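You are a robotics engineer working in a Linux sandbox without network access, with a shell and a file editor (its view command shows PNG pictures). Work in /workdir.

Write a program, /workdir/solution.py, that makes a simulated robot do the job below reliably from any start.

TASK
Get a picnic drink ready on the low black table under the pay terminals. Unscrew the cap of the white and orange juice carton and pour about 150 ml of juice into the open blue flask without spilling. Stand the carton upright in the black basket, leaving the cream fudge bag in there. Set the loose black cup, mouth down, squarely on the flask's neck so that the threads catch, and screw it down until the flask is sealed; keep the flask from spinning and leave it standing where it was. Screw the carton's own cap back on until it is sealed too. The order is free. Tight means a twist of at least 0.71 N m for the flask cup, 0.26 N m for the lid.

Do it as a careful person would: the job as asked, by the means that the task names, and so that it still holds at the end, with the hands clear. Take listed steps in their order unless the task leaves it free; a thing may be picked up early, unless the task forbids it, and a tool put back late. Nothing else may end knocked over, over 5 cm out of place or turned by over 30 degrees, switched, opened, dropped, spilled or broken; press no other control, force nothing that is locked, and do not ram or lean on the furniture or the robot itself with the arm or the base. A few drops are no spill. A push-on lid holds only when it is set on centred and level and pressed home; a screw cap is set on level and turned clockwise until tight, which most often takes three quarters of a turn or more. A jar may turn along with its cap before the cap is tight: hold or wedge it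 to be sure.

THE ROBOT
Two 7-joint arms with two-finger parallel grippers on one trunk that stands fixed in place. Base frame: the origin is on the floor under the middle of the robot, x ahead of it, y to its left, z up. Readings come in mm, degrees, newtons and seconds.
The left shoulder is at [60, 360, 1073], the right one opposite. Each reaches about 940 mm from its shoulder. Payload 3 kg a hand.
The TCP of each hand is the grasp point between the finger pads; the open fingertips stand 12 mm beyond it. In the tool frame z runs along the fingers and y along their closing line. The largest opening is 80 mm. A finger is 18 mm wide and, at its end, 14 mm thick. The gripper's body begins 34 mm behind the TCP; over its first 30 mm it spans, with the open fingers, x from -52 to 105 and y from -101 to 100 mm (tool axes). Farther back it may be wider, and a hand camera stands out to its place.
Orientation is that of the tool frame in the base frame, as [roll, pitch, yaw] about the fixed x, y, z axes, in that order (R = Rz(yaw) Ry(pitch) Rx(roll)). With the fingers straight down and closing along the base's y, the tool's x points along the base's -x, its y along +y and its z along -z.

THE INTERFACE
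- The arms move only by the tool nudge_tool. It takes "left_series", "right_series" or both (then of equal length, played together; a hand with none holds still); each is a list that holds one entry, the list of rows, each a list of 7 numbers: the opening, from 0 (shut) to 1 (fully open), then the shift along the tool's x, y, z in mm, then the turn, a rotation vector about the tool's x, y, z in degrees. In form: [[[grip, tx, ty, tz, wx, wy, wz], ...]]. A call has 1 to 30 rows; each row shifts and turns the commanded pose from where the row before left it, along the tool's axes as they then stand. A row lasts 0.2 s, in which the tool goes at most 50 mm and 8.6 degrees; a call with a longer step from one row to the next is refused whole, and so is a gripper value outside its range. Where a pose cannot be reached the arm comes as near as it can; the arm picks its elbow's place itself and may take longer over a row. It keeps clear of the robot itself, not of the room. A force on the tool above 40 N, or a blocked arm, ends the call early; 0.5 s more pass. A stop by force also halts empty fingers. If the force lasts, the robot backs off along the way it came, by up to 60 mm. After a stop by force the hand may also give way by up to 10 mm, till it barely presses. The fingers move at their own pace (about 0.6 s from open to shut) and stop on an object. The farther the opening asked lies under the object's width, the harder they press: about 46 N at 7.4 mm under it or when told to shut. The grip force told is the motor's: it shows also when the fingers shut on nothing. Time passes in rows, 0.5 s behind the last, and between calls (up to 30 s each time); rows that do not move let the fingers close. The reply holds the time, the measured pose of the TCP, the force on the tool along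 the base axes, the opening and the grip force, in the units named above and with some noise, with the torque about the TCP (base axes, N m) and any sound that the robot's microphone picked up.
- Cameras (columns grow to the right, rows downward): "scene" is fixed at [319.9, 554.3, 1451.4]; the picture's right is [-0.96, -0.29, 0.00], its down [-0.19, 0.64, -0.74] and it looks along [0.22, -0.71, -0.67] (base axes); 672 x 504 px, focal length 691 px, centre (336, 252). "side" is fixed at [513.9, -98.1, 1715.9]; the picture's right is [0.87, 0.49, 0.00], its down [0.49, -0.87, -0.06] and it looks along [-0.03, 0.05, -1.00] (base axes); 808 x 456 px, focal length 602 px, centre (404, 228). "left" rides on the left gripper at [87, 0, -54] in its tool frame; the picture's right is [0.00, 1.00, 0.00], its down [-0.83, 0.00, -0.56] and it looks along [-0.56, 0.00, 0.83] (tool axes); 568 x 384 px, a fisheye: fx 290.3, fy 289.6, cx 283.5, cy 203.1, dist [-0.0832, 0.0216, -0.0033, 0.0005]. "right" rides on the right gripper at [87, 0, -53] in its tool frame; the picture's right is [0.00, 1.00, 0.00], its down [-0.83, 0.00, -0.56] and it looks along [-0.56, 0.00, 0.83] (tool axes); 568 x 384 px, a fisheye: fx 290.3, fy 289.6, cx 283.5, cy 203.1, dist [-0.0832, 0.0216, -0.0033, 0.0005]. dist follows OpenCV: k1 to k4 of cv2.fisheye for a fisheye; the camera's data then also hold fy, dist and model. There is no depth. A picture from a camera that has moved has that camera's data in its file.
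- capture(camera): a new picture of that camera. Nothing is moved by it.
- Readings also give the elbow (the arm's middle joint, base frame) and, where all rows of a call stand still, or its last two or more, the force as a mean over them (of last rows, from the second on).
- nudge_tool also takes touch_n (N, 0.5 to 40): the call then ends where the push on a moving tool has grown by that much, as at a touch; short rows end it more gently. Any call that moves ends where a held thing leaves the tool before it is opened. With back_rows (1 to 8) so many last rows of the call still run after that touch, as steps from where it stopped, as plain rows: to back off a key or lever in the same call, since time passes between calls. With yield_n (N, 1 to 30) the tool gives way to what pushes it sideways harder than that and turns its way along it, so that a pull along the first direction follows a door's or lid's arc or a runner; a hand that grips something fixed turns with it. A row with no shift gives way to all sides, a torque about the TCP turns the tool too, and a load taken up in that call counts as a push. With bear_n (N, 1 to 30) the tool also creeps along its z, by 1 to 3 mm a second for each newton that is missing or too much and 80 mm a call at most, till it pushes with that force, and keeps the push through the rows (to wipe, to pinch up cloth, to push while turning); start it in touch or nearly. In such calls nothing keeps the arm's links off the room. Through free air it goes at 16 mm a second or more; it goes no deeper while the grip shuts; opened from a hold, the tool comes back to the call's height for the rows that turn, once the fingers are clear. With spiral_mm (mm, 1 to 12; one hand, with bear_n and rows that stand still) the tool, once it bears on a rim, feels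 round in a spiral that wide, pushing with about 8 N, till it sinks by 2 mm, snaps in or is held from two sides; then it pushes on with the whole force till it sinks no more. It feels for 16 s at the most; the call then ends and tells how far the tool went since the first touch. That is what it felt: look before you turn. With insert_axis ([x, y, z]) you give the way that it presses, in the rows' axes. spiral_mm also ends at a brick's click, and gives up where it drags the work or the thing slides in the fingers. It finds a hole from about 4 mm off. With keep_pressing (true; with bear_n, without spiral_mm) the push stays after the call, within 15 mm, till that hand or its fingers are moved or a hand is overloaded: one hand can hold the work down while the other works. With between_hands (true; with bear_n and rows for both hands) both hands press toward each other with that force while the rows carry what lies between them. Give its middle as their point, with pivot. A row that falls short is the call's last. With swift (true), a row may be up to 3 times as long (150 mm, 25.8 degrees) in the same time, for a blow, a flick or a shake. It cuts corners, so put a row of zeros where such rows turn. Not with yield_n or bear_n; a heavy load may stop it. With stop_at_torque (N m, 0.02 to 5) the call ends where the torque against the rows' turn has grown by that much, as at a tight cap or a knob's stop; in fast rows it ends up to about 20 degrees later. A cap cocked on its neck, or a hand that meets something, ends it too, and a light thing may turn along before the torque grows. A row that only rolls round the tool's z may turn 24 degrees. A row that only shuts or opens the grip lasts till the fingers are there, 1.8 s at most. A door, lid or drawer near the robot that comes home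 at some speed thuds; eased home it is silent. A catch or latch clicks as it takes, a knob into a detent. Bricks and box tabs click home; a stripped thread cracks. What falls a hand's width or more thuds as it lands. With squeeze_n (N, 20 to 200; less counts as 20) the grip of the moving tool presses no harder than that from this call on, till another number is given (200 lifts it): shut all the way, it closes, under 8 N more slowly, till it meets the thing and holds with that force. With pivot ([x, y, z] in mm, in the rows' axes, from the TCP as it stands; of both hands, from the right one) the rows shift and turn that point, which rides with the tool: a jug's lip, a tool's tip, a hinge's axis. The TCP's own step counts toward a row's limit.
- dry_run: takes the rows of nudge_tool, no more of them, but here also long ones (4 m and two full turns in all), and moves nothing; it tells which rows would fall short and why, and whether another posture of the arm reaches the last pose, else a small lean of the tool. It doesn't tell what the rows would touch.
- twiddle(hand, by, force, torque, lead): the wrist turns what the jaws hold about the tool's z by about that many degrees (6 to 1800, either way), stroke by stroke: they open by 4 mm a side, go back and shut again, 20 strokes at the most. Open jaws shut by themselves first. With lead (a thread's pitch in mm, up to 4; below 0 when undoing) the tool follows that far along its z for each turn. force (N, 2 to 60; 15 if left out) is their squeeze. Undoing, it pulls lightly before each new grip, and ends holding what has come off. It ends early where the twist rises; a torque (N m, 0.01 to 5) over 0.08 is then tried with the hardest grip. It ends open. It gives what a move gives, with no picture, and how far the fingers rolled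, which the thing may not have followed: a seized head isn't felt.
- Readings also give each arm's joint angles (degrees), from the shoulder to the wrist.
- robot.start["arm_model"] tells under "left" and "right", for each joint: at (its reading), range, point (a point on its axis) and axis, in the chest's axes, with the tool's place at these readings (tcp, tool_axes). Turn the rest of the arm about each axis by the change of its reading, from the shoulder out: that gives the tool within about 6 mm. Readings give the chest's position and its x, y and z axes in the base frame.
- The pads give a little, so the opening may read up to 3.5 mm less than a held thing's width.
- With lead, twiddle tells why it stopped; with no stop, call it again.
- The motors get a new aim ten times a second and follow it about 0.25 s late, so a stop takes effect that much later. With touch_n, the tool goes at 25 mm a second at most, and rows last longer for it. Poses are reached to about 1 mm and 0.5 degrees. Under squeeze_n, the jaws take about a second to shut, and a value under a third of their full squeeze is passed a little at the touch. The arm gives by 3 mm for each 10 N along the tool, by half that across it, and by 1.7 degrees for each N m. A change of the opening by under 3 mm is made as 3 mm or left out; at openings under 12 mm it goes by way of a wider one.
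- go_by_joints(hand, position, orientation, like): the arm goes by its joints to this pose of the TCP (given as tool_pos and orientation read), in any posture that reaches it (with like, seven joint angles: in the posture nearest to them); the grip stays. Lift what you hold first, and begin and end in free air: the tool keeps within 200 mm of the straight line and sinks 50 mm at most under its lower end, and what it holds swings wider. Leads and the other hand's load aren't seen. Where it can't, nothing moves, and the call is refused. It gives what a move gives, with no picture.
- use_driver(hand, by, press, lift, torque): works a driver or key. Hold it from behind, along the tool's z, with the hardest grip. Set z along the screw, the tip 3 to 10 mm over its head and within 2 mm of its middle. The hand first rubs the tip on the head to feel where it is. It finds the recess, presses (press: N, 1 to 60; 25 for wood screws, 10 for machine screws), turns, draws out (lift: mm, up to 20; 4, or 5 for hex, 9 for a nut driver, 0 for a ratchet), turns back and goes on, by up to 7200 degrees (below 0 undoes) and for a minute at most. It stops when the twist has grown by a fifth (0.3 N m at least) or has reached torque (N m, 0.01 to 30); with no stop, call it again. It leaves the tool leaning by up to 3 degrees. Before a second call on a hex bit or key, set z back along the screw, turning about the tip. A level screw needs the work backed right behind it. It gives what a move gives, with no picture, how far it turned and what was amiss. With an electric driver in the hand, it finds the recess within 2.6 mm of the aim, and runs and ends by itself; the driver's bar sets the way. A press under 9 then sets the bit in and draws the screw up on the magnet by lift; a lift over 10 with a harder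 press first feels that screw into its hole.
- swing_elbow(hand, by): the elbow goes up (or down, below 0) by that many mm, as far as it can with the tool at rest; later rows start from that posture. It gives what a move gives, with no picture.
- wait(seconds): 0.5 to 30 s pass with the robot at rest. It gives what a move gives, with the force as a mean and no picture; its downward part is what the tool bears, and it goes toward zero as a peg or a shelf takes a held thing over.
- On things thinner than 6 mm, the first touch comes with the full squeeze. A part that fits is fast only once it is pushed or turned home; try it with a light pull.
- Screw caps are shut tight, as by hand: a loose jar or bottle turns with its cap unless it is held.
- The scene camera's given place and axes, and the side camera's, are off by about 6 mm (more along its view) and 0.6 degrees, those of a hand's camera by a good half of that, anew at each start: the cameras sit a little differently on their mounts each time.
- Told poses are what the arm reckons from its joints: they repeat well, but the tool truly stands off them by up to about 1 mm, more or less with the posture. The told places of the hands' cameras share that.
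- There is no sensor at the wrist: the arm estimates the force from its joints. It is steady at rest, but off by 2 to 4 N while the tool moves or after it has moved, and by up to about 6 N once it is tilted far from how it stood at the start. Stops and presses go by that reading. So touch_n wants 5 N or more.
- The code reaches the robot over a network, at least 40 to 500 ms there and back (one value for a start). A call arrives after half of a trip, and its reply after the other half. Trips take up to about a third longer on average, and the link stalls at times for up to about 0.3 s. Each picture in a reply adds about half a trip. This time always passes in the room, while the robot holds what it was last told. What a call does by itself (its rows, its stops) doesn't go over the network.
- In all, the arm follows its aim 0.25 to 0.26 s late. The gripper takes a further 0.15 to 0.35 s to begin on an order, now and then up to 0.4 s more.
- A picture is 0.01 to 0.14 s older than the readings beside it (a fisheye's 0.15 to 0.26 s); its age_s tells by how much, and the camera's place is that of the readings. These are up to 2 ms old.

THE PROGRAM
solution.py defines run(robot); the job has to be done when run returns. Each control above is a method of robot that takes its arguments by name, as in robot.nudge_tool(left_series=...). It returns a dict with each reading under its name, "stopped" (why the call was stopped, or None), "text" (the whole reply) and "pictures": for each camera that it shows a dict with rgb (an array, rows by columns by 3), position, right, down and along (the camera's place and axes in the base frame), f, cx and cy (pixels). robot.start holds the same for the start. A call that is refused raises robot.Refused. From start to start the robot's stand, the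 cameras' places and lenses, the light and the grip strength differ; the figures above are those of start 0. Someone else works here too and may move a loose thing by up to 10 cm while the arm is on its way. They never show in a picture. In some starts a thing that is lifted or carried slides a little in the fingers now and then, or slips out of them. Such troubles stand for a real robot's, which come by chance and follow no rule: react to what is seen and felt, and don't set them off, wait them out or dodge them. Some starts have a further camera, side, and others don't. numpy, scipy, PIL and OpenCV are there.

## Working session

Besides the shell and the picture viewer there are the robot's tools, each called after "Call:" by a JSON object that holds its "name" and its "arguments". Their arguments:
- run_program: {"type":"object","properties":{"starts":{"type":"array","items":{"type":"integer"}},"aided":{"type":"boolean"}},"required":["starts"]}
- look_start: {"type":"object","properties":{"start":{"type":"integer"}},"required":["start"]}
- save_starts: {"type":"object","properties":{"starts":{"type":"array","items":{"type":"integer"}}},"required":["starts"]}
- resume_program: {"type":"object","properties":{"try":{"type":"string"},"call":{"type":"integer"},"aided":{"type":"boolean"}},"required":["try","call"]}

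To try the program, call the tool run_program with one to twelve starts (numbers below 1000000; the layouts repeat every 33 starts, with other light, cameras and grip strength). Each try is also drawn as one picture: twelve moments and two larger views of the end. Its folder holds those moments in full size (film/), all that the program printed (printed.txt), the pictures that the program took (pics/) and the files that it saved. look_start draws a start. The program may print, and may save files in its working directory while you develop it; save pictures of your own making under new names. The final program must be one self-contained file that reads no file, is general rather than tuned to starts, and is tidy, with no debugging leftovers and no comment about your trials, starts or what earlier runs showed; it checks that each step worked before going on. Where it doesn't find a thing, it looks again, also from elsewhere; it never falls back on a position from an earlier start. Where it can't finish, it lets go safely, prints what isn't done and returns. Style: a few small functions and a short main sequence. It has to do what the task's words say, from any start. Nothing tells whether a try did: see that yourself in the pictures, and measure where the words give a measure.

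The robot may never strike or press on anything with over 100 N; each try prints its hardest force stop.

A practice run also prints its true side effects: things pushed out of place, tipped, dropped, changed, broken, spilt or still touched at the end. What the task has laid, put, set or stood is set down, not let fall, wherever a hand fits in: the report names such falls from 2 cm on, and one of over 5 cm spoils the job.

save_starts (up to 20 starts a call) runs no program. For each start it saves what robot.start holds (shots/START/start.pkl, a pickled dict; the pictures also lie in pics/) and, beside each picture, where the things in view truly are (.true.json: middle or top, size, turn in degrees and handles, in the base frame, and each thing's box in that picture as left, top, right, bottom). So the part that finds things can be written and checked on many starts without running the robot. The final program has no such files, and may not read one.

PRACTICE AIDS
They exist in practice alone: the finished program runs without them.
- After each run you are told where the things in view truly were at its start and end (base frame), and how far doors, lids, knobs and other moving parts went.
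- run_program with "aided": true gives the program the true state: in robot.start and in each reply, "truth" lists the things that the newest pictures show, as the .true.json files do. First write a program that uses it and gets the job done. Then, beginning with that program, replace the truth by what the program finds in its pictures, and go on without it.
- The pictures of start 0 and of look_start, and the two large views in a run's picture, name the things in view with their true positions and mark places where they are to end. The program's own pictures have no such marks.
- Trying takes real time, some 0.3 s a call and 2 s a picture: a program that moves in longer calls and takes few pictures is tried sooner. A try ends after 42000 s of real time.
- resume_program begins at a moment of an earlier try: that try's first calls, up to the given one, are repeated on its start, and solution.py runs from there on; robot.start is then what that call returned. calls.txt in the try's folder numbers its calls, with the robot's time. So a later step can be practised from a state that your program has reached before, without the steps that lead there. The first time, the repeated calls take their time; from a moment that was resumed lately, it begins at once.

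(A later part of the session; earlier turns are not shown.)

Call:
{"name": "run_program", "arguments": {"starts": [17,18,19,20,21,22,23,24,25,26,27,28], "aided": true}}

```text
start 17: the program ran to its end; ended at 324 s after 146 calls; force stops 0; side effects: none; picture: runs/012_start17/film.png
truly, at the start (base frame, mm): juice carton middle [570.0, 130.0, 672.0], turned 180.0 degrees; vacuum flask middle [619.0, -145.0, 682.0], turned -180.0 degrees; black plastic basket top [693.0, 56.0, 558.0], turned -101.0 degrees; left terminal finish key middle [616.0, -211.0, 1010.0], slid to -0.0 (shut 0.0, open 3.0); left terminal remove key middle [625.0, -183.0, 1010.0], slid to -0.0 (shut 0.0, open 3.0); left terminal cancel key middle [634.0, -156.0, 1010.0], slid to -0.0 (shut 0.0, open 3.0); right terminal cancel key middle [531.0, -469.0, 1010.0], slid to -0.0 (shut 0.0, open 3.0); right terminal remove key middle [522.0, -497.0, 1010.0], slid to -0.0 (shut 0.0, open 3.0); right terminal finish key middle [513.0, -524.0, 1010.0], slid to -0.0 (shut 0.0, open 3.0); lid middle [570.0, 130.0, 787.0], turned 180.0 degrees
truly, at the end (base frame, mm): juice carton middle [698.0, 79.0, 676.0], turned 170.0 degrees; vacuum flask middle [618.0, -149.0, 682.0], turned 175.0 degrees; black plastic basket top [693.0, 56.0, 558.0], turned -101.0 degrees; flask cup middle [618.0, -149.0, 787.0], turned 172.0 degrees; lid middle [698.0, 79.0, 791.0], turned 83.0 degrees; left terminal cancel key middle [634.0, -156.0, 1010.0], slid to -0.0 (shut 0.0, open 3.0); left terminal remove key middle [625.0, -183.0, 1010.0], slid to -0.0 (shut 0.0, open 3.0); left terminal finish key middle [616.0, -211.0, 1010.0], slid to -0.0 (shut 0.0, open 3.0); fudge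 bag middle [681.0, -21.0, 604.0], turned -99.0 degrees; laminated offer sheet middle [612.0, 5.0, 555.0], turned -101.0 degrees; black plastic basket middle [693.0, 56.0, 598.0], turned -105.0 degrees; crumpled carrier bag middle [545.0, -46.0, 353.0], its own corners [[473.0, -141.0, 323.0], [571.0, -161.0, 350.0], [638.0, 41.0, 353.0], [521.0, 73.0, 323.0]], 62% lying open; right terminal cancel key middle [531.0, -469.0, 1010.0], slid to -0.0 (shut 0.0, open 3.0); right terminal remove key middle [522.0, -497.0, 1010.0], slid to -0.0 (shut 0.0, open 3.0)
truly, parts that move: left terminal finish key slides from 0 (shut) to 3 (open) mm: -0 at the start, -0 to -0 on the way, -0 at the end; left terminal remove key slides from 0 (shut) to 3 (open) mm: -0 at the start, -0 to -0 on the way, -0 at the end; left terminal cancel key slides from 0 (shut) to 3 (open) mm: -0 at the start, -0 to -0 on the way, -0 at the end; right terminal cancel key slides from 0 (shut) to 3 (open) mm: -0 at the start, -0 to -0 on the way, -0 at the end; right terminal remove key slides from 0 (shut) to 3 (open) mm: -0 at the start, -0 to -0 on the way, -0 at the end; right terminal finish key slides from 0 (shut) to 3 (open) mm: -0 at the start, -0 to -0 on the way, -0 at the end
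poured 0
turned 368
Done: the juice is in the flask, the carton is in the basket, and both are sealed.

start 18: the program ran to its end; ended at 138 s after 50 calls; force stops 0; side effects: open juice/cap on the floor; picture: runs/012_start18/film.png
truly, at the start (base frame, mm): juice carton middle [570.0, 80.0, 672.0], turned 180.0 degrees; vacuum flask middle [619.0, -195.0, 682.0], turned 180.0 degrees; black plastic basket top [693.0, 6.0, 558.0], turned -101.0 degrees; left terminal finish key middle [616.0, -261.0, 1010.0], slid to -0.0 (shut 0.0, open 3.0); right terminal cancel key middle [531.0, -519.0, 1010.0], slid to -0.0 (shut 0.0, open 3.0); left terminal remove key middle [625.0, -233.0, 1010.0], slid to -0.0 (shut 0.0, open 3.0); right terminal remove key middle [521.0, -547.0, 1010.0], slid to -0.0 (shut 0.0, open 3.0); left terminal cancel key middle [634.0, -206.0, 1010.0], slid to -0.0 (shut 0.0, open 3.0); right terminal finish key middle [512.0, -574.0, 1010.0], slid to -0.0 (shut 0.0, open 3.0); lid middle [570.0, 80.0, 787.0], turned 180.0 degrees
truly, at the end (base frame, mm): juice carton middle [568.0, 78.0, 672.0], turned -180.0 degrees; vacuum flask middle [619.0, -195.0, 682.0], turned 180.0 degrees; black plastic basket top [693.0, 6.0, 558.0], turned -101.0 degrees; laminated offer sheet middle [612.0, -45.0, 555.0], turned -101.0 degrees; black plastic basket middle [693.0, 6.0, 598.0], turned -105.0 degrees; flask cup middle [517.0, -150.0, 589.0], turned 180.0 degrees; fudge bag middle [681.0, -71.0, 604.0], turned -99.0 degrees; left terminal cancel key middle [634.0, -206.0, 1010.0], slid to -0.0 (shut 0.0, open 3.0); left terminal remove key middle [625.0, -233.0, 1010.0], slid to -0.0 (shut 0.0, open 3.0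); crumpled carrier bag middle [587.0, 75.0, 346.0], its own corners [[485.0, 152.0, 269.0], [452.0, 36.0, 272.0], [743.0, -9.0, 352.0], [748.0, 95.0, 364.0]], 61% lying open; left terminal finish key middle [616.0, -261.0, 1010.0], slid to -0.0 (shut 0.0, open 3.0); crumpled carrier bag middle [545.0, -96.0, 353.0], its own corners [[473.0, -191.0, 323.0], [571.0, -212.0, 350.0], [638.0, -9.0, 353.0], [521.0, 23.0, 323.0]], 62% lying open
truly, parts that move: left terminal finish key slides from 0 (shut) to 3 (open) mm: -0 at the start, -0 to -0 on the way, -0 at the end; right terminal cancel key slides from 0 (shut) to 3 (open) mm: -0 at the start, -0 to -0 on the way, -0 at the end; left terminal remove key slides from 0 (shut) to 3 (open) mm: -0 at the start, -0 to -0 on the way, -0 at the end; right terminal remove key slides from 0 (shut) to 3 (open) mm: -0 at the start, -0 to -0 on the way, -0 at the end; left terminal cancel key slides from 0 (shut) to 3 (open) mm: -0 at the start, -0 to -0 on the way, -0 at the end; right terminal finish key slides from 0 (shut) to 3 (open) mm: -0 at the start, -0 to -0 on the way, -0 at the end
Stopped: the flask is not to be seen. Not done: pour the juice; stand the carton in the basket; screw the lid back on; set the cup on the flask; screw the cup down

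start 19: the program ran to its end; ended at 358 s after 145 calls; force stops 0; side effects: none; picture: runs/012_start19/film.png
truly, at the start (base frame, mm): juice carton middle [570.0, 180.0, 672.0], turned 180.0 degrees; vacuum flask middle [619.0, -95.0, 682.0], turned 180.0 degrees; black plastic basket top [693.0, 106.0, 558.0], turned -101.0 degrees; left terminal finish key middle [616.0, -161.0, 1010.0], slid to -0.0 (shut 0.0, open 3.0); left terminal remove key middle [625.0, -133.0, 1010.0], slid to -0.0 (shut 0.0, open 3.0); left terminal cancel key middle [634.0, -106.0, 1010.0], slid to -0.0 (shut 0.0, open 3.0); right terminal cancel key middle [531.0, -419.0, 1010.0], slid to -0.0 (shut 0.0, open 3.0); right terminal remove key middle [521.0, -447.0, 1010.0], slid to -0.0 (shut 0.0, open 3.0); right terminal finish key middle [512.0, -474.0, 1010.0], slid to -0.0 (shut 0.0, open 3.0); lid middle [570.0, 180.0, 787.0], turned 180.0 degrees
truly, at the end (base frame, mm): juice carton middle [698.0, 126.0, 676.0], turned 170.0 degrees; vacuum flask middle [618.0, -98.0, 682.0], turned 176.0 degrees; black plastic basket top [693.0, 106.0, 558.0], turned -101.0 degrees; flask cup middle [618.0, -98.0, 788.0], turned -180.0 degrees; lid middle [698.0, 126.0, 791.0], turned 82.0 degrees; left terminal cancel key middle [634.0, -106.0, 1010.0], slid to -0.0 (shut 0.0, open 3.0); fudge bag middle [681.0, 29.0, 604.0], turned -99.0 degrees; laminated offer sheet middle [612.0, 55.0, 555.0], turned -101.0 degrees; black plastic basket middle [693.0, 106.0, 598.0], turned -105.0 degrees; crumpled carrier bag middle [545.0, 4.0, 353.0], its own corners [[473.0, -91.0, 323.0], [571.0, -112.0, 350.0], [638.0, 91.0, 353.0], [521.0, 123.0, 323.0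]], 62% lying open
truly, parts that move: left terminal finish key slides from 0 (shut) to 3 (open) mm: -0 at the start, -0 to -0 on the way, -0 at the end; left terminal remove key slides from 0 (shut) to 3 (open) mm: -0 at the start, -0 to -0 on the way, -0 at the end; left terminal cancel key slides from 0 (shut) to 3 (open) mm: -0 at the start, -0 to -0 on the way, -0 at the end; right terminal cancel key slides from 0 (shut) to 3 (open) mm: -0 at the start, -0 to -0 on the way, -0 at the end; right terminal remove key slides from 0 (shut) to 3 (open) mm: -0 at the start, -0 to -0 on the way, -0 at the end; right terminal finish key slides from 0 (shut) to 3 (open) mm: -0 at the start, -0 to -0 on the way, -0 at the end
poured 0
turned 365
Done: the juice is in the flask, the carton is in the basket, and both are sealed.

start 20: the program ran to its end; ended at 5 s after 5 calls; force stops 0; side effects: none; picture: runs/012_start20/film.png
truly, at the start (base frame, mm): juice carton middle [570.0, 130.0, 672.0], turned -180.0 degrees; vacuum flask middle [619.0, -145.0, 682.0], turned -180.0 degrees; black plastic basket top [693.0, 56.0, 558.0], turned -101.0 degrees; left terminal finish key middle [616.0, -211.0, 1010.0], slid to -0.0 (shut 0.0, open 3.0); left terminal remove key middle [625.0, -183.0, 1010.0], slid to -0.0 (shut 0.0, open 3.0); left terminal cancel key middle [634.0, -156.0, 1010.0], slid to -0.0 (shut 0.0, open 3.0); right terminal cancel key middle [531.0, -469.0, 1010.0], slid to -0.0 (shut 0.0, open 3.0); right terminal remove key middle [522.0, -497.0, 1010.0], slid to -0.0 (shut 0.0, open 3.0); lid middle [570.0, 130.0, 787.0], turned -180.0 degrees
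truly, at the end (base frame, mm): juice carton middle [570.0, 130.0, 672.0], turned -180.0 degrees; vacuum flask middle [619.0, -145.0, 682.0], turned -180.0 degrees; black plastic basket top [693.0, 56.0, 558.0], turned -101.0 degrees; left terminal finish key middle [616.0, -211.0, 1010.0], slid to -0.0 (shut 0.0, open 3.0); left terminal remove key middle [625.0, -183.0, 1010.0], slid to -0.0 (shut 0.0, open 3.0); left terminal cancel key middle [634.0, -156.0, 1010.0], slid to -0.0 (shut 0.0, open 3.0); right terminal cancel key middle [531.0, -469.0, 1010.0], slid to -0.0 (shut 0.0, open 3.0); right terminal remove key middle [522.0, -497.0, 1010.0], slid to -0.0 (shut 0.0, open 3.0); right terminal finish key middle [513.0, -524.0, 1010.0], slid to -0.0 (shut 0.0, open 3.0); lid middle [570.0, 130.0, 787.0], turned -180.0 degrees
truly, parts that move: left terminal finish key slides from 0 (shut) to 3 (open) mm: -0 at the start, -0 to -0 on the way, -0 at the end; left terminal remove key slides from 0 (shut) to 3 (open) mm: -0 at the start, -0 to -0 on the way, -0 at the end; left terminal cancel key slides from 0 (shut) to 3 (open) mm: -0 at the start, -0 to -0 on the way, -0 at the end; right terminal cancel key slides from 0 (shut) to 3 (open) mm: -0 at the start, -0 to -0 on the way, -0 at the end; right terminal remove key slides from 0 (shut) to 3 (open) mm: -0 at the start, -0 to -0 on the way, -0 at the end; right terminal finish key slides from 0 (shut) to 3 (open) mm: -0 at the start, -0 to -0 on the way, -0 at the end
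Stopped: 1.0025 is not a number from 0 to 1. Not done: find the things; unscrew the carton's lid; pour the juice; stand the carton in the basket; screw the lid back on; set the cup on the flask; screw the cup down

start 21: the program ran to its end; ended at 154 s after 50 calls; force stops 0; side effects: none; picture: runs/012_start21/film.png
truly, at the start (base frame, mm): juice carton middle [570.0, 80.0, 672.0], turned 180.0 degrees; vacuum flask middle [619.0, -195.0, 682.0], turned 180.0 degrees; black plastic basket top [693.0, 6.0, 558.0], turned -101.0 degrees; left terminal finish key middle [616.0, -261.0, 1010.0], slid to -0.0 (shut 0.0, open 3.0); left terminal remove key middle [625.0, -233.0, 1010.0], slid to -0.0 (shut 0.0, open 3.0); left terminal cancel key middle [634.0, -206.0, 1010.0], slid to -0.0 (shut 0.0, open 3.0); right terminal cancel key middle [531.0, -519.0, 1010.0], slid to -0.0 (shut 0.0, open 3.0); right terminal remove key middle [521.0, -547.0, 1010.0], slid to -0.0 (shut 0.0, open 3.0); right terminal finish key middle [512.0, -574.0, 1010.0], slid to -0.0 (shut 0.0, open 3.0); lid middle [570.0, 80.0, 787.0], turned 180.0 degrees
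truly, at the end (base frame, mm): juice carton middle [568.0, 80.0, 672.0], turned 180.0 degrees; vacuum flask middle [619.0, -195.0, 682.0], turned 180.0 degrees; black plastic basket top [693.0, 6.0, 558.0], turned -101.0 degrees; lid middle [571.0, 79.0, 792.0], turned -1.0 degrees; laminated offer sheet middle [612.0, -45.0, 555.0], turned -101.0 degrees; black plastic basket middle [693.0, 6.0, 598.0], turned -105.0 degrees; flask cup middle [517.0, -150.0, 589.0], turned 180.0 degrees; fudge bag middle [681.0, -71.0, 604.0], turned -99.0 degrees; left terminal cancel key middle [634.0, -206.0, 1010.0], slid to -0.0 (shut 0.0, open 3.0); left terminal remove key middle [625.0, -233.0, 1010.0], slid to -0.0 (shut 0.0, open 3.0); left terminal finish key middle [616.0, -261.0, 1010.0], slid to -0.0 (shut 0.0, open 3.0); crumpled carrier bag middle [587.0, 75.0, 346.0], its own corners [[485.0, 152.0, 269.0], [452.0, 36.0, 272.0], [743.0, -9.0, 352.0], [748.0, 95.0, 364.0]], 61% lying open
truly, parts that move: left terminal finish key slides from 0 (shut) to 3 (open) mm: -0 at the start, -0 to -0 on the way, -0 at the end; left terminal remove key slides from 0 (shut) to 3 (open) mm: -0 at the start, -0 to -0 on the way, -0 at the end; left terminal cancel key slides from 0 (shut) to 3 (open) mm: -0 at the start, -0 to -0 on the way, -0 at the end; right terminal cancel key slides from 0 (shut) to 3 (open) mm: -0 at the start, -0 to -0 on the way, -0 at the end; right terminal remove key slides from 0 (shut) to 3 (open) mm: -0 at the start, -0 to -0 on the way, -0 at the end; right terminal finish key slides from 0 (shut) to 3 (open) mm: -0 at the start, -0 to -0 on the way, -0 at the end
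Stopped: the flask is not to be seen. Not done: pour the juice; stand the carton in the basket; screw the lid back on; set the cup on the flask; screw the cup down

start 22: the program ran to its end; ended at 311 s after 148 calls; force stops 0; side effects: none; picture: runs/012_start22/film.png
truly, at the start (base frame, mm): juice carton middle [570.0, 180.0, 672.0], turned 180.0 degrees; vacuum flask middle [619.0, -95.0, 682.0], turned 180.0 degrees; black plastic basket top [693.0, 106.0, 558.0], turned -101.0 degrees; left terminal finish key middle [616.0, -161.0, 1010.0], slid to -0.0 (shut 0.0, open 3.0); left terminal remove key middle [625.0, -133.0, 1010.0], slid to -0.0 (shut 0.0, open 3.0); left terminal cancel key middle [634.0, -106.0, 1010.0], slid to -0.0 (shut 0.0, open 3.0); right terminal cancel key middle [531.0, -419.0, 1010.0], slid to -0.0 (shut 0.0, open 3.0); right terminal remove key middle [521.0, -447.0, 1010.0], slid to -0.0 (shut 0.0, open 3.0); lid middle [570.0, 180.0, 787.0], turned 180.0 degrees; right terminal finish key middle [512.0, -474.0, 1010.0], slid to -0.0 (shut 0.0, open 3.0)
truly, at the end (base frame, mm): juice carton middle [693.0, 124.0, 676.0], turned 169.0 degrees; vacuum flask middle [620.0, -97.0, 682.0], turned 174.0 degrees; black plastic basket top [693.0, 106.0, 558.0], turned -101.0 degrees; flask cup middle [620.0, -97.0, 787.0], turned 174.0 degrees; lid middle [693.0, 124.0, 791.0], turned 82.0 degrees; left terminal cancel key middle [634.0, -106.0, 1010.0], slid to -0.0 (shut 0.0, open 3.0); left terminal remove key middle [625.0, -133.0, 1010.0], slid to -0.0 (shut 0.0, open 3.0); left terminal finish key middle [616.0, -161.0, 1010.0], slid to -0.0 (shut 0.0, open 3.0); fudge bag middle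 [681.0, 29.0, 604.0], turned -99.0 degrees; laminated offer sheet middle [612.0, 55.0, 555.0], turned -101.0 degrees; black plastic basket middle [693.0, 106.0, 598.0], turned -105.0 degrees; crumpled carrier bag middle [545.0, 4.0, 353.0], its own corners [[473.0, -91.0, 323.0], [571.0, -112.0, 350.0], [638.0, 91.0, 353.0], [521.0, 123.0, 323.0]], 62% lying open; right terminal cancel key middle [531.0, -419.0, 1010.0], slid to -0.0 (shut 0.0, open 3.0); right terminal remove key middle [521.0, -447.0, 1010.0], slid to -0.0 (shut 0.0, open 3.0)
truly, parts that move: left terminal finish key slides from 0 (shut) to 3 (open) mm: -0 at the start, -0 to -0 on the way, -0 at the end; left terminal remove key slides from 0 (shut) to 3 (open) mm: -0 at the start, -0 to -0 on the way, -0 at the end; left terminal cancel key slides from 0 (shut) to 3 (open) mm: -0 at the start, -0 to -0 on the way, -0 at the end; right terminal cancel key slides from 0 (shut) to 3 (open) mm: -0 at the start, -0 to -0 on the way, -0 at the end; right terminal remove key slides from 0 (shut) to 3 (open) mm: -0 at the start, -0 to -0 on the way, -0 at the end; right terminal finish key slides from 0 (shut) to 3 (open) mm: -0 at the start, -0 to -0 on the way, -0 at the end
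poured 0
turned 369
Done: the juice is in the flask, the carton is in the basket, and both are sealed.

start 23: the program ran to its end; ended at 144 s after 50 calls; force stops 0; side effects: none; picture: runs/012_start23/film.png
truly, at the start (base frame, mm): juice carton middle [570.0, 130.0, 672.0], turned 180.0 degrees; vacuum flask middle [619.0, -145.0, 682.0], turned 180.0 degrees; black plastic basket top [693.0, 56.0, 558.0], turned -101.0 degrees; left terminal finish key middle [616.0, -211.0, 1010.0], slid to -0.0 (shut 0.0, open 3.0); left terminal remove key middle [625.0, -183.0, 1010.0], slid to -0.0 (shut 0.0, open 3.0); left terminal cancel key middle [634.0, -156.0, 1010.0], slid to -0.0 (shut 0.0, open 3.0); right terminal cancel key middle [531.0, -469.0, 1010.0], slid to -0.0 (shut 0.0, open 3.0); right terminal remove key middle [521.0, -497.0, 1010.0], slid to -0.0 (shut 0.0, open 3.0); right terminal finish key middle [512.0, -524.0, 1010.0], slid to -0.0 (shut 0.0, open 3.0); lid middle [570.0, 130.0, 787.0], turned 180.0 degrees
truly, at the end (base frame, mm): juice carton middle [570.0, 130.0, 672.0], turned -180.0 degrees; vacuum flask middle [619.0, -145.0, 682.0], turned 180.0 degrees; black plastic basket top [693.0, 56.0, 558.0], turned -101.0 degrees; lid middle [570.0, 130.0, 790.0], turned 2.0 degrees; laminated offer sheet middle [612.0, 5.0, 555.0], turned -101.0 degrees; black plastic basket middle [693.0, 56.0, 598.0], turned -105.0 degrees; flask cup middle [517.0, -100.0, 589.0], turned 180.0 degrees; fudge bag middle [681.0, -21.0, 604.0], turned -99.0 degrees; left terminal cancel key middle [634.0, -156.0, 1010.0], slid to -0.0 (shut 0.0, open 3.0); left terminal remove key middle [625.0, -183.0, 1010.0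], slid to -0.0 (shut 0.0, open 3.0); crumpled carrier bag middle [587.0, 125.0, 346.0], its own corners [[485.0, 202.0, 269.0], [452.0, 86.0, 272.0], [743.0, 41.0, 352.0], [748.0, 145.0, 364.0]], 61% lying open; left terminal finish key middle [616.0, -211.0, 1010.0], slid to -0.0 (shut 0.0, open 3.0)
truly, parts that move: left terminal finish key slides from 0 (shut) to 3 (open) mm: -0 at the start, -0 to -0 on the way, -0 at the end; left terminal remove key slides from 0 (shut) to 3 (open) mm: -0 at the start, -0 to -0 on the way, -0 at the end; left terminal cancel key slides from 0 (shut) to 3 (open) mm: -0 at the start, -0 to -0 on the way, -0 at the end; right terminal cancel key slides from 0 (shut) to 3 (open) mm: -0 at the start, -0 to -0 on the way, -0 at the end; right terminal remove key slides from 0 (shut) to 3 (open) mm: -0 at the start, -0 to -0 on the way, -0 at the end; right terminal finish key slides from 0 (shut) to 3 (open) mm: -0 at the start, -0 to -0 on the way, -0 at the end
Stopped: the flask is not to be seen. Not done: pour the juice; stand the carton in the basket; screw the lid back on; set the cup on the flask; screw the cup down

start 24: the program ran to its end; ended at 7 s after 5 calls; force stops 0; side effects: none; picture: runs/012_start24/film.png
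truly, at the start (base frame, mm): juice carton middle [570.0, 180.0, 672.0], turned 180.0 degrees; vacuum flask middle [619.0, -95.0, 682.0], turned -180.0 degrees; black plastic basket top [693.0, 106.0, 558.0], turned -101.0 degrees; left terminal finish key middle [616.0, -161.0, 1010.0], slid to -0.0 (shut 0.0, open 3.0); left terminal remove key middle [625.0, -133.0, 1010.0], slid to -0.0 (shut 0.0, open 3.0); left terminal cancel key middle [634.0, -106.0, 1010.0], slid to -0.0 (shut 0.0, open 3.0); right terminal cancel key middle [531.0, -419.0, 1010.0], slid to -0.0 (shut 0.0, open 3.0); lid middle [570.0, 180.0, 787.0], turned 180.0 degrees; right terminal remove key middle [522.0, -447.0, 1010.0], slid to -0.0 (shut 0.0, open 3.0); right terminal finish key middle [513.0, -474.0, 1010.0], slid to -0.0 (shut 0.0, open 3.0)
truly, at the end (base frame, mm): juice carton middle [570.0, 180.0, 672.0], turned 180.0 degrees; vacuum flask middle [619.0, -95.0, 682.0], turned -180.0 degrees; black plastic basket top [693.0, 106.0, 558.0], turned -101.0 degrees; left terminal finish key middle [616.0, -161.0, 1010.0], slid to -0.0 (shut 0.0, open 3.0); left terminal remove key middle [625.0, -133.0, 1010.0], slid to -0.0 (shut 0.0, open 3.0); left terminal cancel key middle [634.0, -106.0, 1010.0], slid to -0.0 (shut 0.0, open 3.0); right terminal cancel key middle [531.0, -419.0, 1010.0], slid to -0.0 (shut 0.0, open 3.0); right terminal remove key middle [522.0, -447.0, 1010.0], slid to -0.0 (shut 0.0, open 3.0); lid middle [570.0, 180.0, 787.0], turned 180.0 degrees; right terminal finish key middle [513.0, -474.0, 1010.0], slid to -0.0 (shut 0.0, open 3.0)
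truly, parts that move: left terminal finish key slides from 0 (shut) to 3 (open) mm: -0 at the start, -0 to -0 on the way, -0 at the end; left terminal remove key slides from 0 (shut) to 3 (open) mm: -0 at the start, -0 to -0 on the way, -0 at the end; left terminal cancel key slides from 0 (shut) to 3 (open) mm: -0 at the start, -0 to -0 on the way, -0 at the end; right terminal cancel key slides from 0 (shut) to 3 (open) mm: -0 at the start, -0 to -0 on the way, -0 at the end; right terminal remove key slides from 0 (shut) to 3 (open) mm: -0 at the start, -0 to -0 on the way, -0 at the end; right terminal finish key slides from 0 (shut) to 3 (open) mm: -0 at the start, -0 to -0 on the way, -0 at the end
Stopped: 1.0025 is not a number from 0 to 1. Not done: find the things; unscrew the carton's lid; pour the juice; stand the carton in the basket; screw the lid back on; set the cup on the flask; screw the cup down

start 25: the program ran to its end; ended at 5 s after 5 calls; force stops 0; side effects: none; picture: runs/012_start25/film.png
truly, at the start (base frame, mm): juice carton middle [570.0, 130.0, 672.0], turned 180.0 degrees; vacuum flask middle [619.0, -145.0, 682.0], turned 180.0 degrees; black plastic basket top [693.0, 56.0, 558.0], turned -101.0 degrees; left terminal finish key middle [616.0, -211.0, 1010.0], slid to -0.0 (shut 0.0, open 3.0); left terminal remove key middle [625.0, -183.0, 1010.0], slid to -0.0 (shut 0.0, open 3.0); left terminal cancel key middle [634.0, -156.0, 1010.0], slid to -0.0 (shut 0.0, open 3.0); right terminal cancel key middle [531.0, -469.0, 1010.0], slid to -0.0 (shut 0.0, open 3.0); right terminal remove key middle [521.0, -497.0, 1010.0], slid to -0.0 (shut 0.0, open 3.0); lid middle [570.0, 130.0, 787.0],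 turned 180.0 degrees
truly, at the end (base frame, mm): juice carton middle [570.0, 130.0, 672.0], turned 180.0 degrees; vacuum flask middle [619.0, -145.0, 682.0], turned 180.0 degrees; black plastic basket top [693.0, 56.0, 558.0], turned -101.0 degrees; left terminal finish key middle [616.0, -211.0, 1010.0], slid to -0.0 (shut 0.0, open 3.0); left terminal remove key middle [625.0, -183.0, 1010.0], slid to -0.0 (shut 0.0, open 3.0); left terminal cancel key middle [634.0, -156.0, 1010.0], slid to -0.0 (shut 0.0, open 3.0); right terminal cancel key middle [531.0, -469.0, 1010.0], slid to -0.0 (shut 0.0, open 3.0); right terminal remove key middle [521.0, -497.0, 1010.0], slid to -0.0 (shut 0.0, open 3.0); right terminal finish key middle [512.0, -524.0, 1010.0], slid to -0.0 (shut 0.0, open 3.0); lid middle [570.0, 130.0, 787.0], turned 180.0 degrees
truly, parts that move: left terminal finish key slides from 0 (shut) to 3 (open) mm: -0 at the start, -0 to -0 on the way, -0 at the end; left terminal remove key slides from 0 (shut) to 3 (open) mm: -0 at the start, -0 to -0 on the way, -0 at the end; left terminal cancel key slides from 0 (shut) to 3 (open) mm: -0 at the start, -0 to -0 on the way, -0 at the end; right terminal cancel key slides from 0 (shut) to 3 (open) mm: -0 at the start, -0 to -0 on the way, -0 at the end; right terminal remove key slides from 0 (shut) to 3 (open) mm: -0 at the start, -0 to -0 on the way, -0 at the end; right terminal finish key slides from 0 (shut) to 3 (open) mm: -0 at the start, -0 to -0 on the way, -0 at the end
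Stopped: 1.00125 is not a number from 0 to 1. Not done: find the things; unscrew the carton's lid; pour the juice; stand the carton in the basket; screw the lid back on; set the cup on the flask; screw the cup down

start 26: the program ran to its end; ended at 240 s after 103 calls; force stops 0; side effects: candy bag tipped; candy bag on the floor; sweets tray was pushed out of place; candy bag was pushed out of place; picture: runs/012_start26/film.png
truly, at the start (base frame, mm): juice carton middle [570.0, 180.0, 672.0], turned 180.0 degrees; vacuum flask middle [619.0, -95.0, 682.0], turned 180.0 degrees; black plastic basket top [693.0, 106.0, 558.0], turned -101.0 degrees; left terminal finish key middle [616.0, -161.0, 1010.0], slid to -0.0 (shut 0.0, open 3.0); left terminal remove key middle [625.0, -133.0, 1010.0], slid to -0.0 (shut 0.0, open 3.0); left terminal cancel key middle [634.0, -106.0, 1010.0], slid to -0.0 (shut 0.0, open 3.0); lid middle [570.0, 180.0, 787.0], turned 180.0 degrees; right terminal cancel key middle [531.0, -419.0, 1010.0], slid to -0.0 (shut 0.0, open 3.0); right terminal remove key middle [521.0, -447.0, 1010.0], slid to -0.0 (shut 0.0, open 3.0); right terminal finish key middle [512.0, -474.0, 1010.0], slid to -0.0 (shut 0.0, open 3.0)
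truly, at the end (base frame, mm): juice carton middle [524.0, 179.0, 672.0], turned -179.0 degrees; vacuum flask middle [619.0, -95.0, 682.0], turned 180.0 degrees; black plastic basket top [914.0, 389.0, 3.0], turned 27.0 degrees; laminated offer sheet middle [612.0, 55.0, 555.0], turned -101.0 degrees; flask cup middle [517.0, -50.0, 589.0], turned 180.0 degrees; lid middle [711.0, 189.0, 561.0], turned 16.0 degrees; left terminal cancel key middle [634.0, -106.0, 1010.0], slid to -0.0 (shut 0.0, open 3.0); left terminal remove key middle [625.0, -133.0, 1010.0], slid to -0.0 (shut 0.0, open 3.0); left terminal finish key middle [616.0, -161.0, 1010.0], slid to -0.0 (shut 0.0, open 3.0); crumpled carrier bag middle [587.0, 175.0, 346.0], its own corners [[485.0, 252.0, 269.0], [452.0, 136.0, 272.0], [743.0, 91.0, 352.0], [748.0, 195.0, 364.0]], 61% lying open
truly, parts that move: left terminal finish key slides from 0 (shut) to 3 (open) mm: -0 at the start, -0 to -0 on the way, -0 at the end; left terminal remove key slides from 0 (shut) to 3 (open) mm: -0 at the start, -0 to -0 on the way, -0 at the end; left terminal cancel key slides from 0 (shut) to 3 (open) mm: -0 at the start, -0 to -0 on the way, -0 at the end; right terminal cancel key slides from 0 (shut) to 3 (open) mm: -0 at the start, -0 to -0 on the way, -0 at the end; right terminal remove key slides from 0 (shut) to 3 (open) mm: -0 at the start, -0 to -0 on the way, -0 at the end; right terminal finish key slides from 0 (shut) to 3 (open) mm: -0 at the start, -0 to -0 on the way, -0 at the end
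poured 0
Stopped: the basket is not to be seen. Not done: stand the carton in the basket; screw the lid back on; set the cup on the flask; screw the cup down

start 27: the program ran to its end; ended at 141 s after 50 calls; force stops 0; side effects: none; picture: runs/012_start27/film.png
truly, at the start (base frame, mm): juice carton middle [570.0, 130.0, 672.0], turned -180.0 degrees; vacuum flask middle [619.0, -145.0, 682.0], turned -180.0 degrees; black plastic basket top [693.0, 56.0, 558.0], turned -101.0 degrees; left terminal finish key middle [616.0, -211.0, 1010.0], slid to -0.0 (shut 0.0, open 3.0); left terminal remove key middle [625.0, -183.0, 1010.0], slid to -0.0 (shut 0.0, open 3.0); left terminal cancel key middle [634.0, -156.0, 1010.0], slid to -0.0 (shut 0.0, open 3.0); right terminal cancel key middle [531.0, -469.0, 1010.0], slid to -0.0 (shut 0.0, open 3.0); right terminal remove key middle [522.0, -497.0, 1010.0], slid to -0.0 (shut 0.0, open 3.0); right terminal finish key middle [513.0, -524.0, 1010.0], slid to -0.0 (shut 0.0, open 3.0); lid middle [570.0, 130.0, 787.0], turned -180.0 degrees
truly, at the end (base frame, mm): juice carton middle [567.0, 129.0, 672.0], turned -180.0 degrees; vacuum flask middle [619.0, -145.0, 682.0], turned 180.0 degrees; black plastic basket top [693.0, 56.0, 558.0], turned -101.0 degrees; lid middle [574.0, 130.0, 790.0], turned -11.0 degrees; laminated offer sheet middle [612.0, 5.0, 555.0], turned -100.0 degrees; black plastic basket middle [693.0, 56.0, 598.0], turned -105.0 degrees; flask cup middle [517.0, -100.0, 589.0], turned 180.0 degrees; fudge bag middle [681.0, -21.0, 604.0], turned -99.0 degrees; left terminal cancel key middle [634.0, -156.0, 1010.0], slid to -0.0 (shut 0.0, open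 3.0); left terminal remove key middle [625.0, -183.0, 1010.0], slid to -0.0 (shut 0.0, open 3.0); left terminal finish key middle [616.0, -211.0, 1010.0], slid to -0.0 (shut 0.0, open 3.0); crumpled carrier bag middle [587.0, 126.0, 346.0], its own corners [[485.0, 202.0, 269.0], [452.0, 86.0, 272.0], [743.0, 42.0, 352.0], [748.0, 146.0, 364.0]], 61% lying open
truly, parts that move: left terminal finish key slides from 0 (shut) to 3 (open) mm: -0 at the start, -0 to -0 on the way, -0 at the end; left terminal remove key slides from 0 (shut) to 3 (open) mm: -0 at the start, -0 to -0 on the way, -0 at the end; left terminal cancel key slides from 0 (shut) to 3 (open) mm: -0 at the start, -0 to -0 on the way, -0 at the end; right terminal cancel key slides from 0 (shut) to 3 (open) mm: -0 at the start, -0 to -0 on the way, -0 at the end; right terminal remove key slides from 0 (shut) to 3 (open) mm: -0 at the start, -0 to -0 on the way, -0 at the end; right terminal finish key slides from 0 (shut) to 3 (open) mm: -0 at the start, -0 to -0 on the way, -0 at the end
Stopped: the flask is not to be seen. Not done: pour the juice; stand the carton in the basket; screw the lid back on; set the cup on the flask; screw the cup down

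start 28: the program ran to its end; ended at 270 s after 124 calls; force stops 0; side effects: none; picture: runs/012_start28/film.png
truly, at the start (base frame, mm): juice carton middle [570.0, 130.0, 672.0], turned 180.0 degrees; vacuum flask middle [619.0, -145.0, 682.0], turned 180.0 degrees; black plastic basket top [693.0, 56.0, 558.0], turned -101.0 degrees; left terminal finish key middle [616.0, -211.0, 1010.0], slid to -0.0 (shut 0.0, open 3.0); left terminal remove key middle [625.0, -183.0, 1010.0], slid to -0.0 (shut 0.0, open 3.0); left terminal cancel key middle [634.0, -156.0, 1010.0], slid to -0.0 (shut 0.0, open 3.0); right terminal cancel key middle [531.0, -469.0, 1010.0], slid to -0.0 (shut 0.0, open 3.0); right terminal remove key middle [521.0, -497.0, 1010.0], slid to -0.0 (shut 0.0, open 3.0); right terminal finish key middle [512.0, -524.0, 1010.0], slid to -0.0 (shut 0.0, open 3.0); lid middle [570.0, 130.0, 787.0], turned 180.0 degrees
truly, at the end (base frame, mm): juice carton middle [696.0, 75.0, 676.0], turned 169.0 degrees; vacuum flask middle [619.0, -145.0, 682.0], turned 180.0 degrees; black plastic basket top [693.0, 56.0, 558.0], turned -101.0 degrees; flask cup middle [521.0, -94.0, 589.0], turned 177.0 degrees; laminated offer sheet middle [612.0, 5.0, 555.0], turned -101.0 degrees; fudge bag middle [681.0, -21.0, 604.0], turned -99.0 degrees; black plastic basket middle [693.0, 56.0, 598.0], turned -105.0 degrees; lid middle [696.0, 75.0, 791.0], turned 82.0 degrees; left terminal cancel key middle [634.0, -156.0, 1010.0], slid to -0.0 (shut 0.0, open 3.0); left terminal remove key middle [625.0, -183.0, 1010.0], slid to -0.0 (shut 0.0, open 3.0); left terminal finish key middle [616.0, -211.0, 1010.0], slid to -0.0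 (shut 0.0, open 3.0)
truly, parts that move: left terminal finish key slides from 0 (shut) to 3 (open) mm: -0 at the start, -0 to -0 on the way, -0 at the end; left terminal remove key slides from 0 (shut) to 3 (open) mm: -0 at the start, -0 to -0 on the way, -0 at the end; left terminal cancel key slides from 0 (shut) to 3 (open) mm: -0 at the start, -0 to -0 on the way, -0 at the end; right terminal cancel key slides from 0 (shut) to 3 (open) mm: -0 at the start, -0 to -0 on the way, -0 at the end; right terminal remove key slides from 0 (shut) to 3 (open) mm: -0 at the start, -0 to -0 on the way, -0 at the end; right terminal finish key slides from 0 (shut) to 3 (open) mm: -0 at the start, -0 to -0 on the way, -0 at the end
poured 0
Once more: the cup slipped out of the fingers.
Stopped: the cup does not go over the neck. Not done: set the cup on the flask; screw the cup down
```

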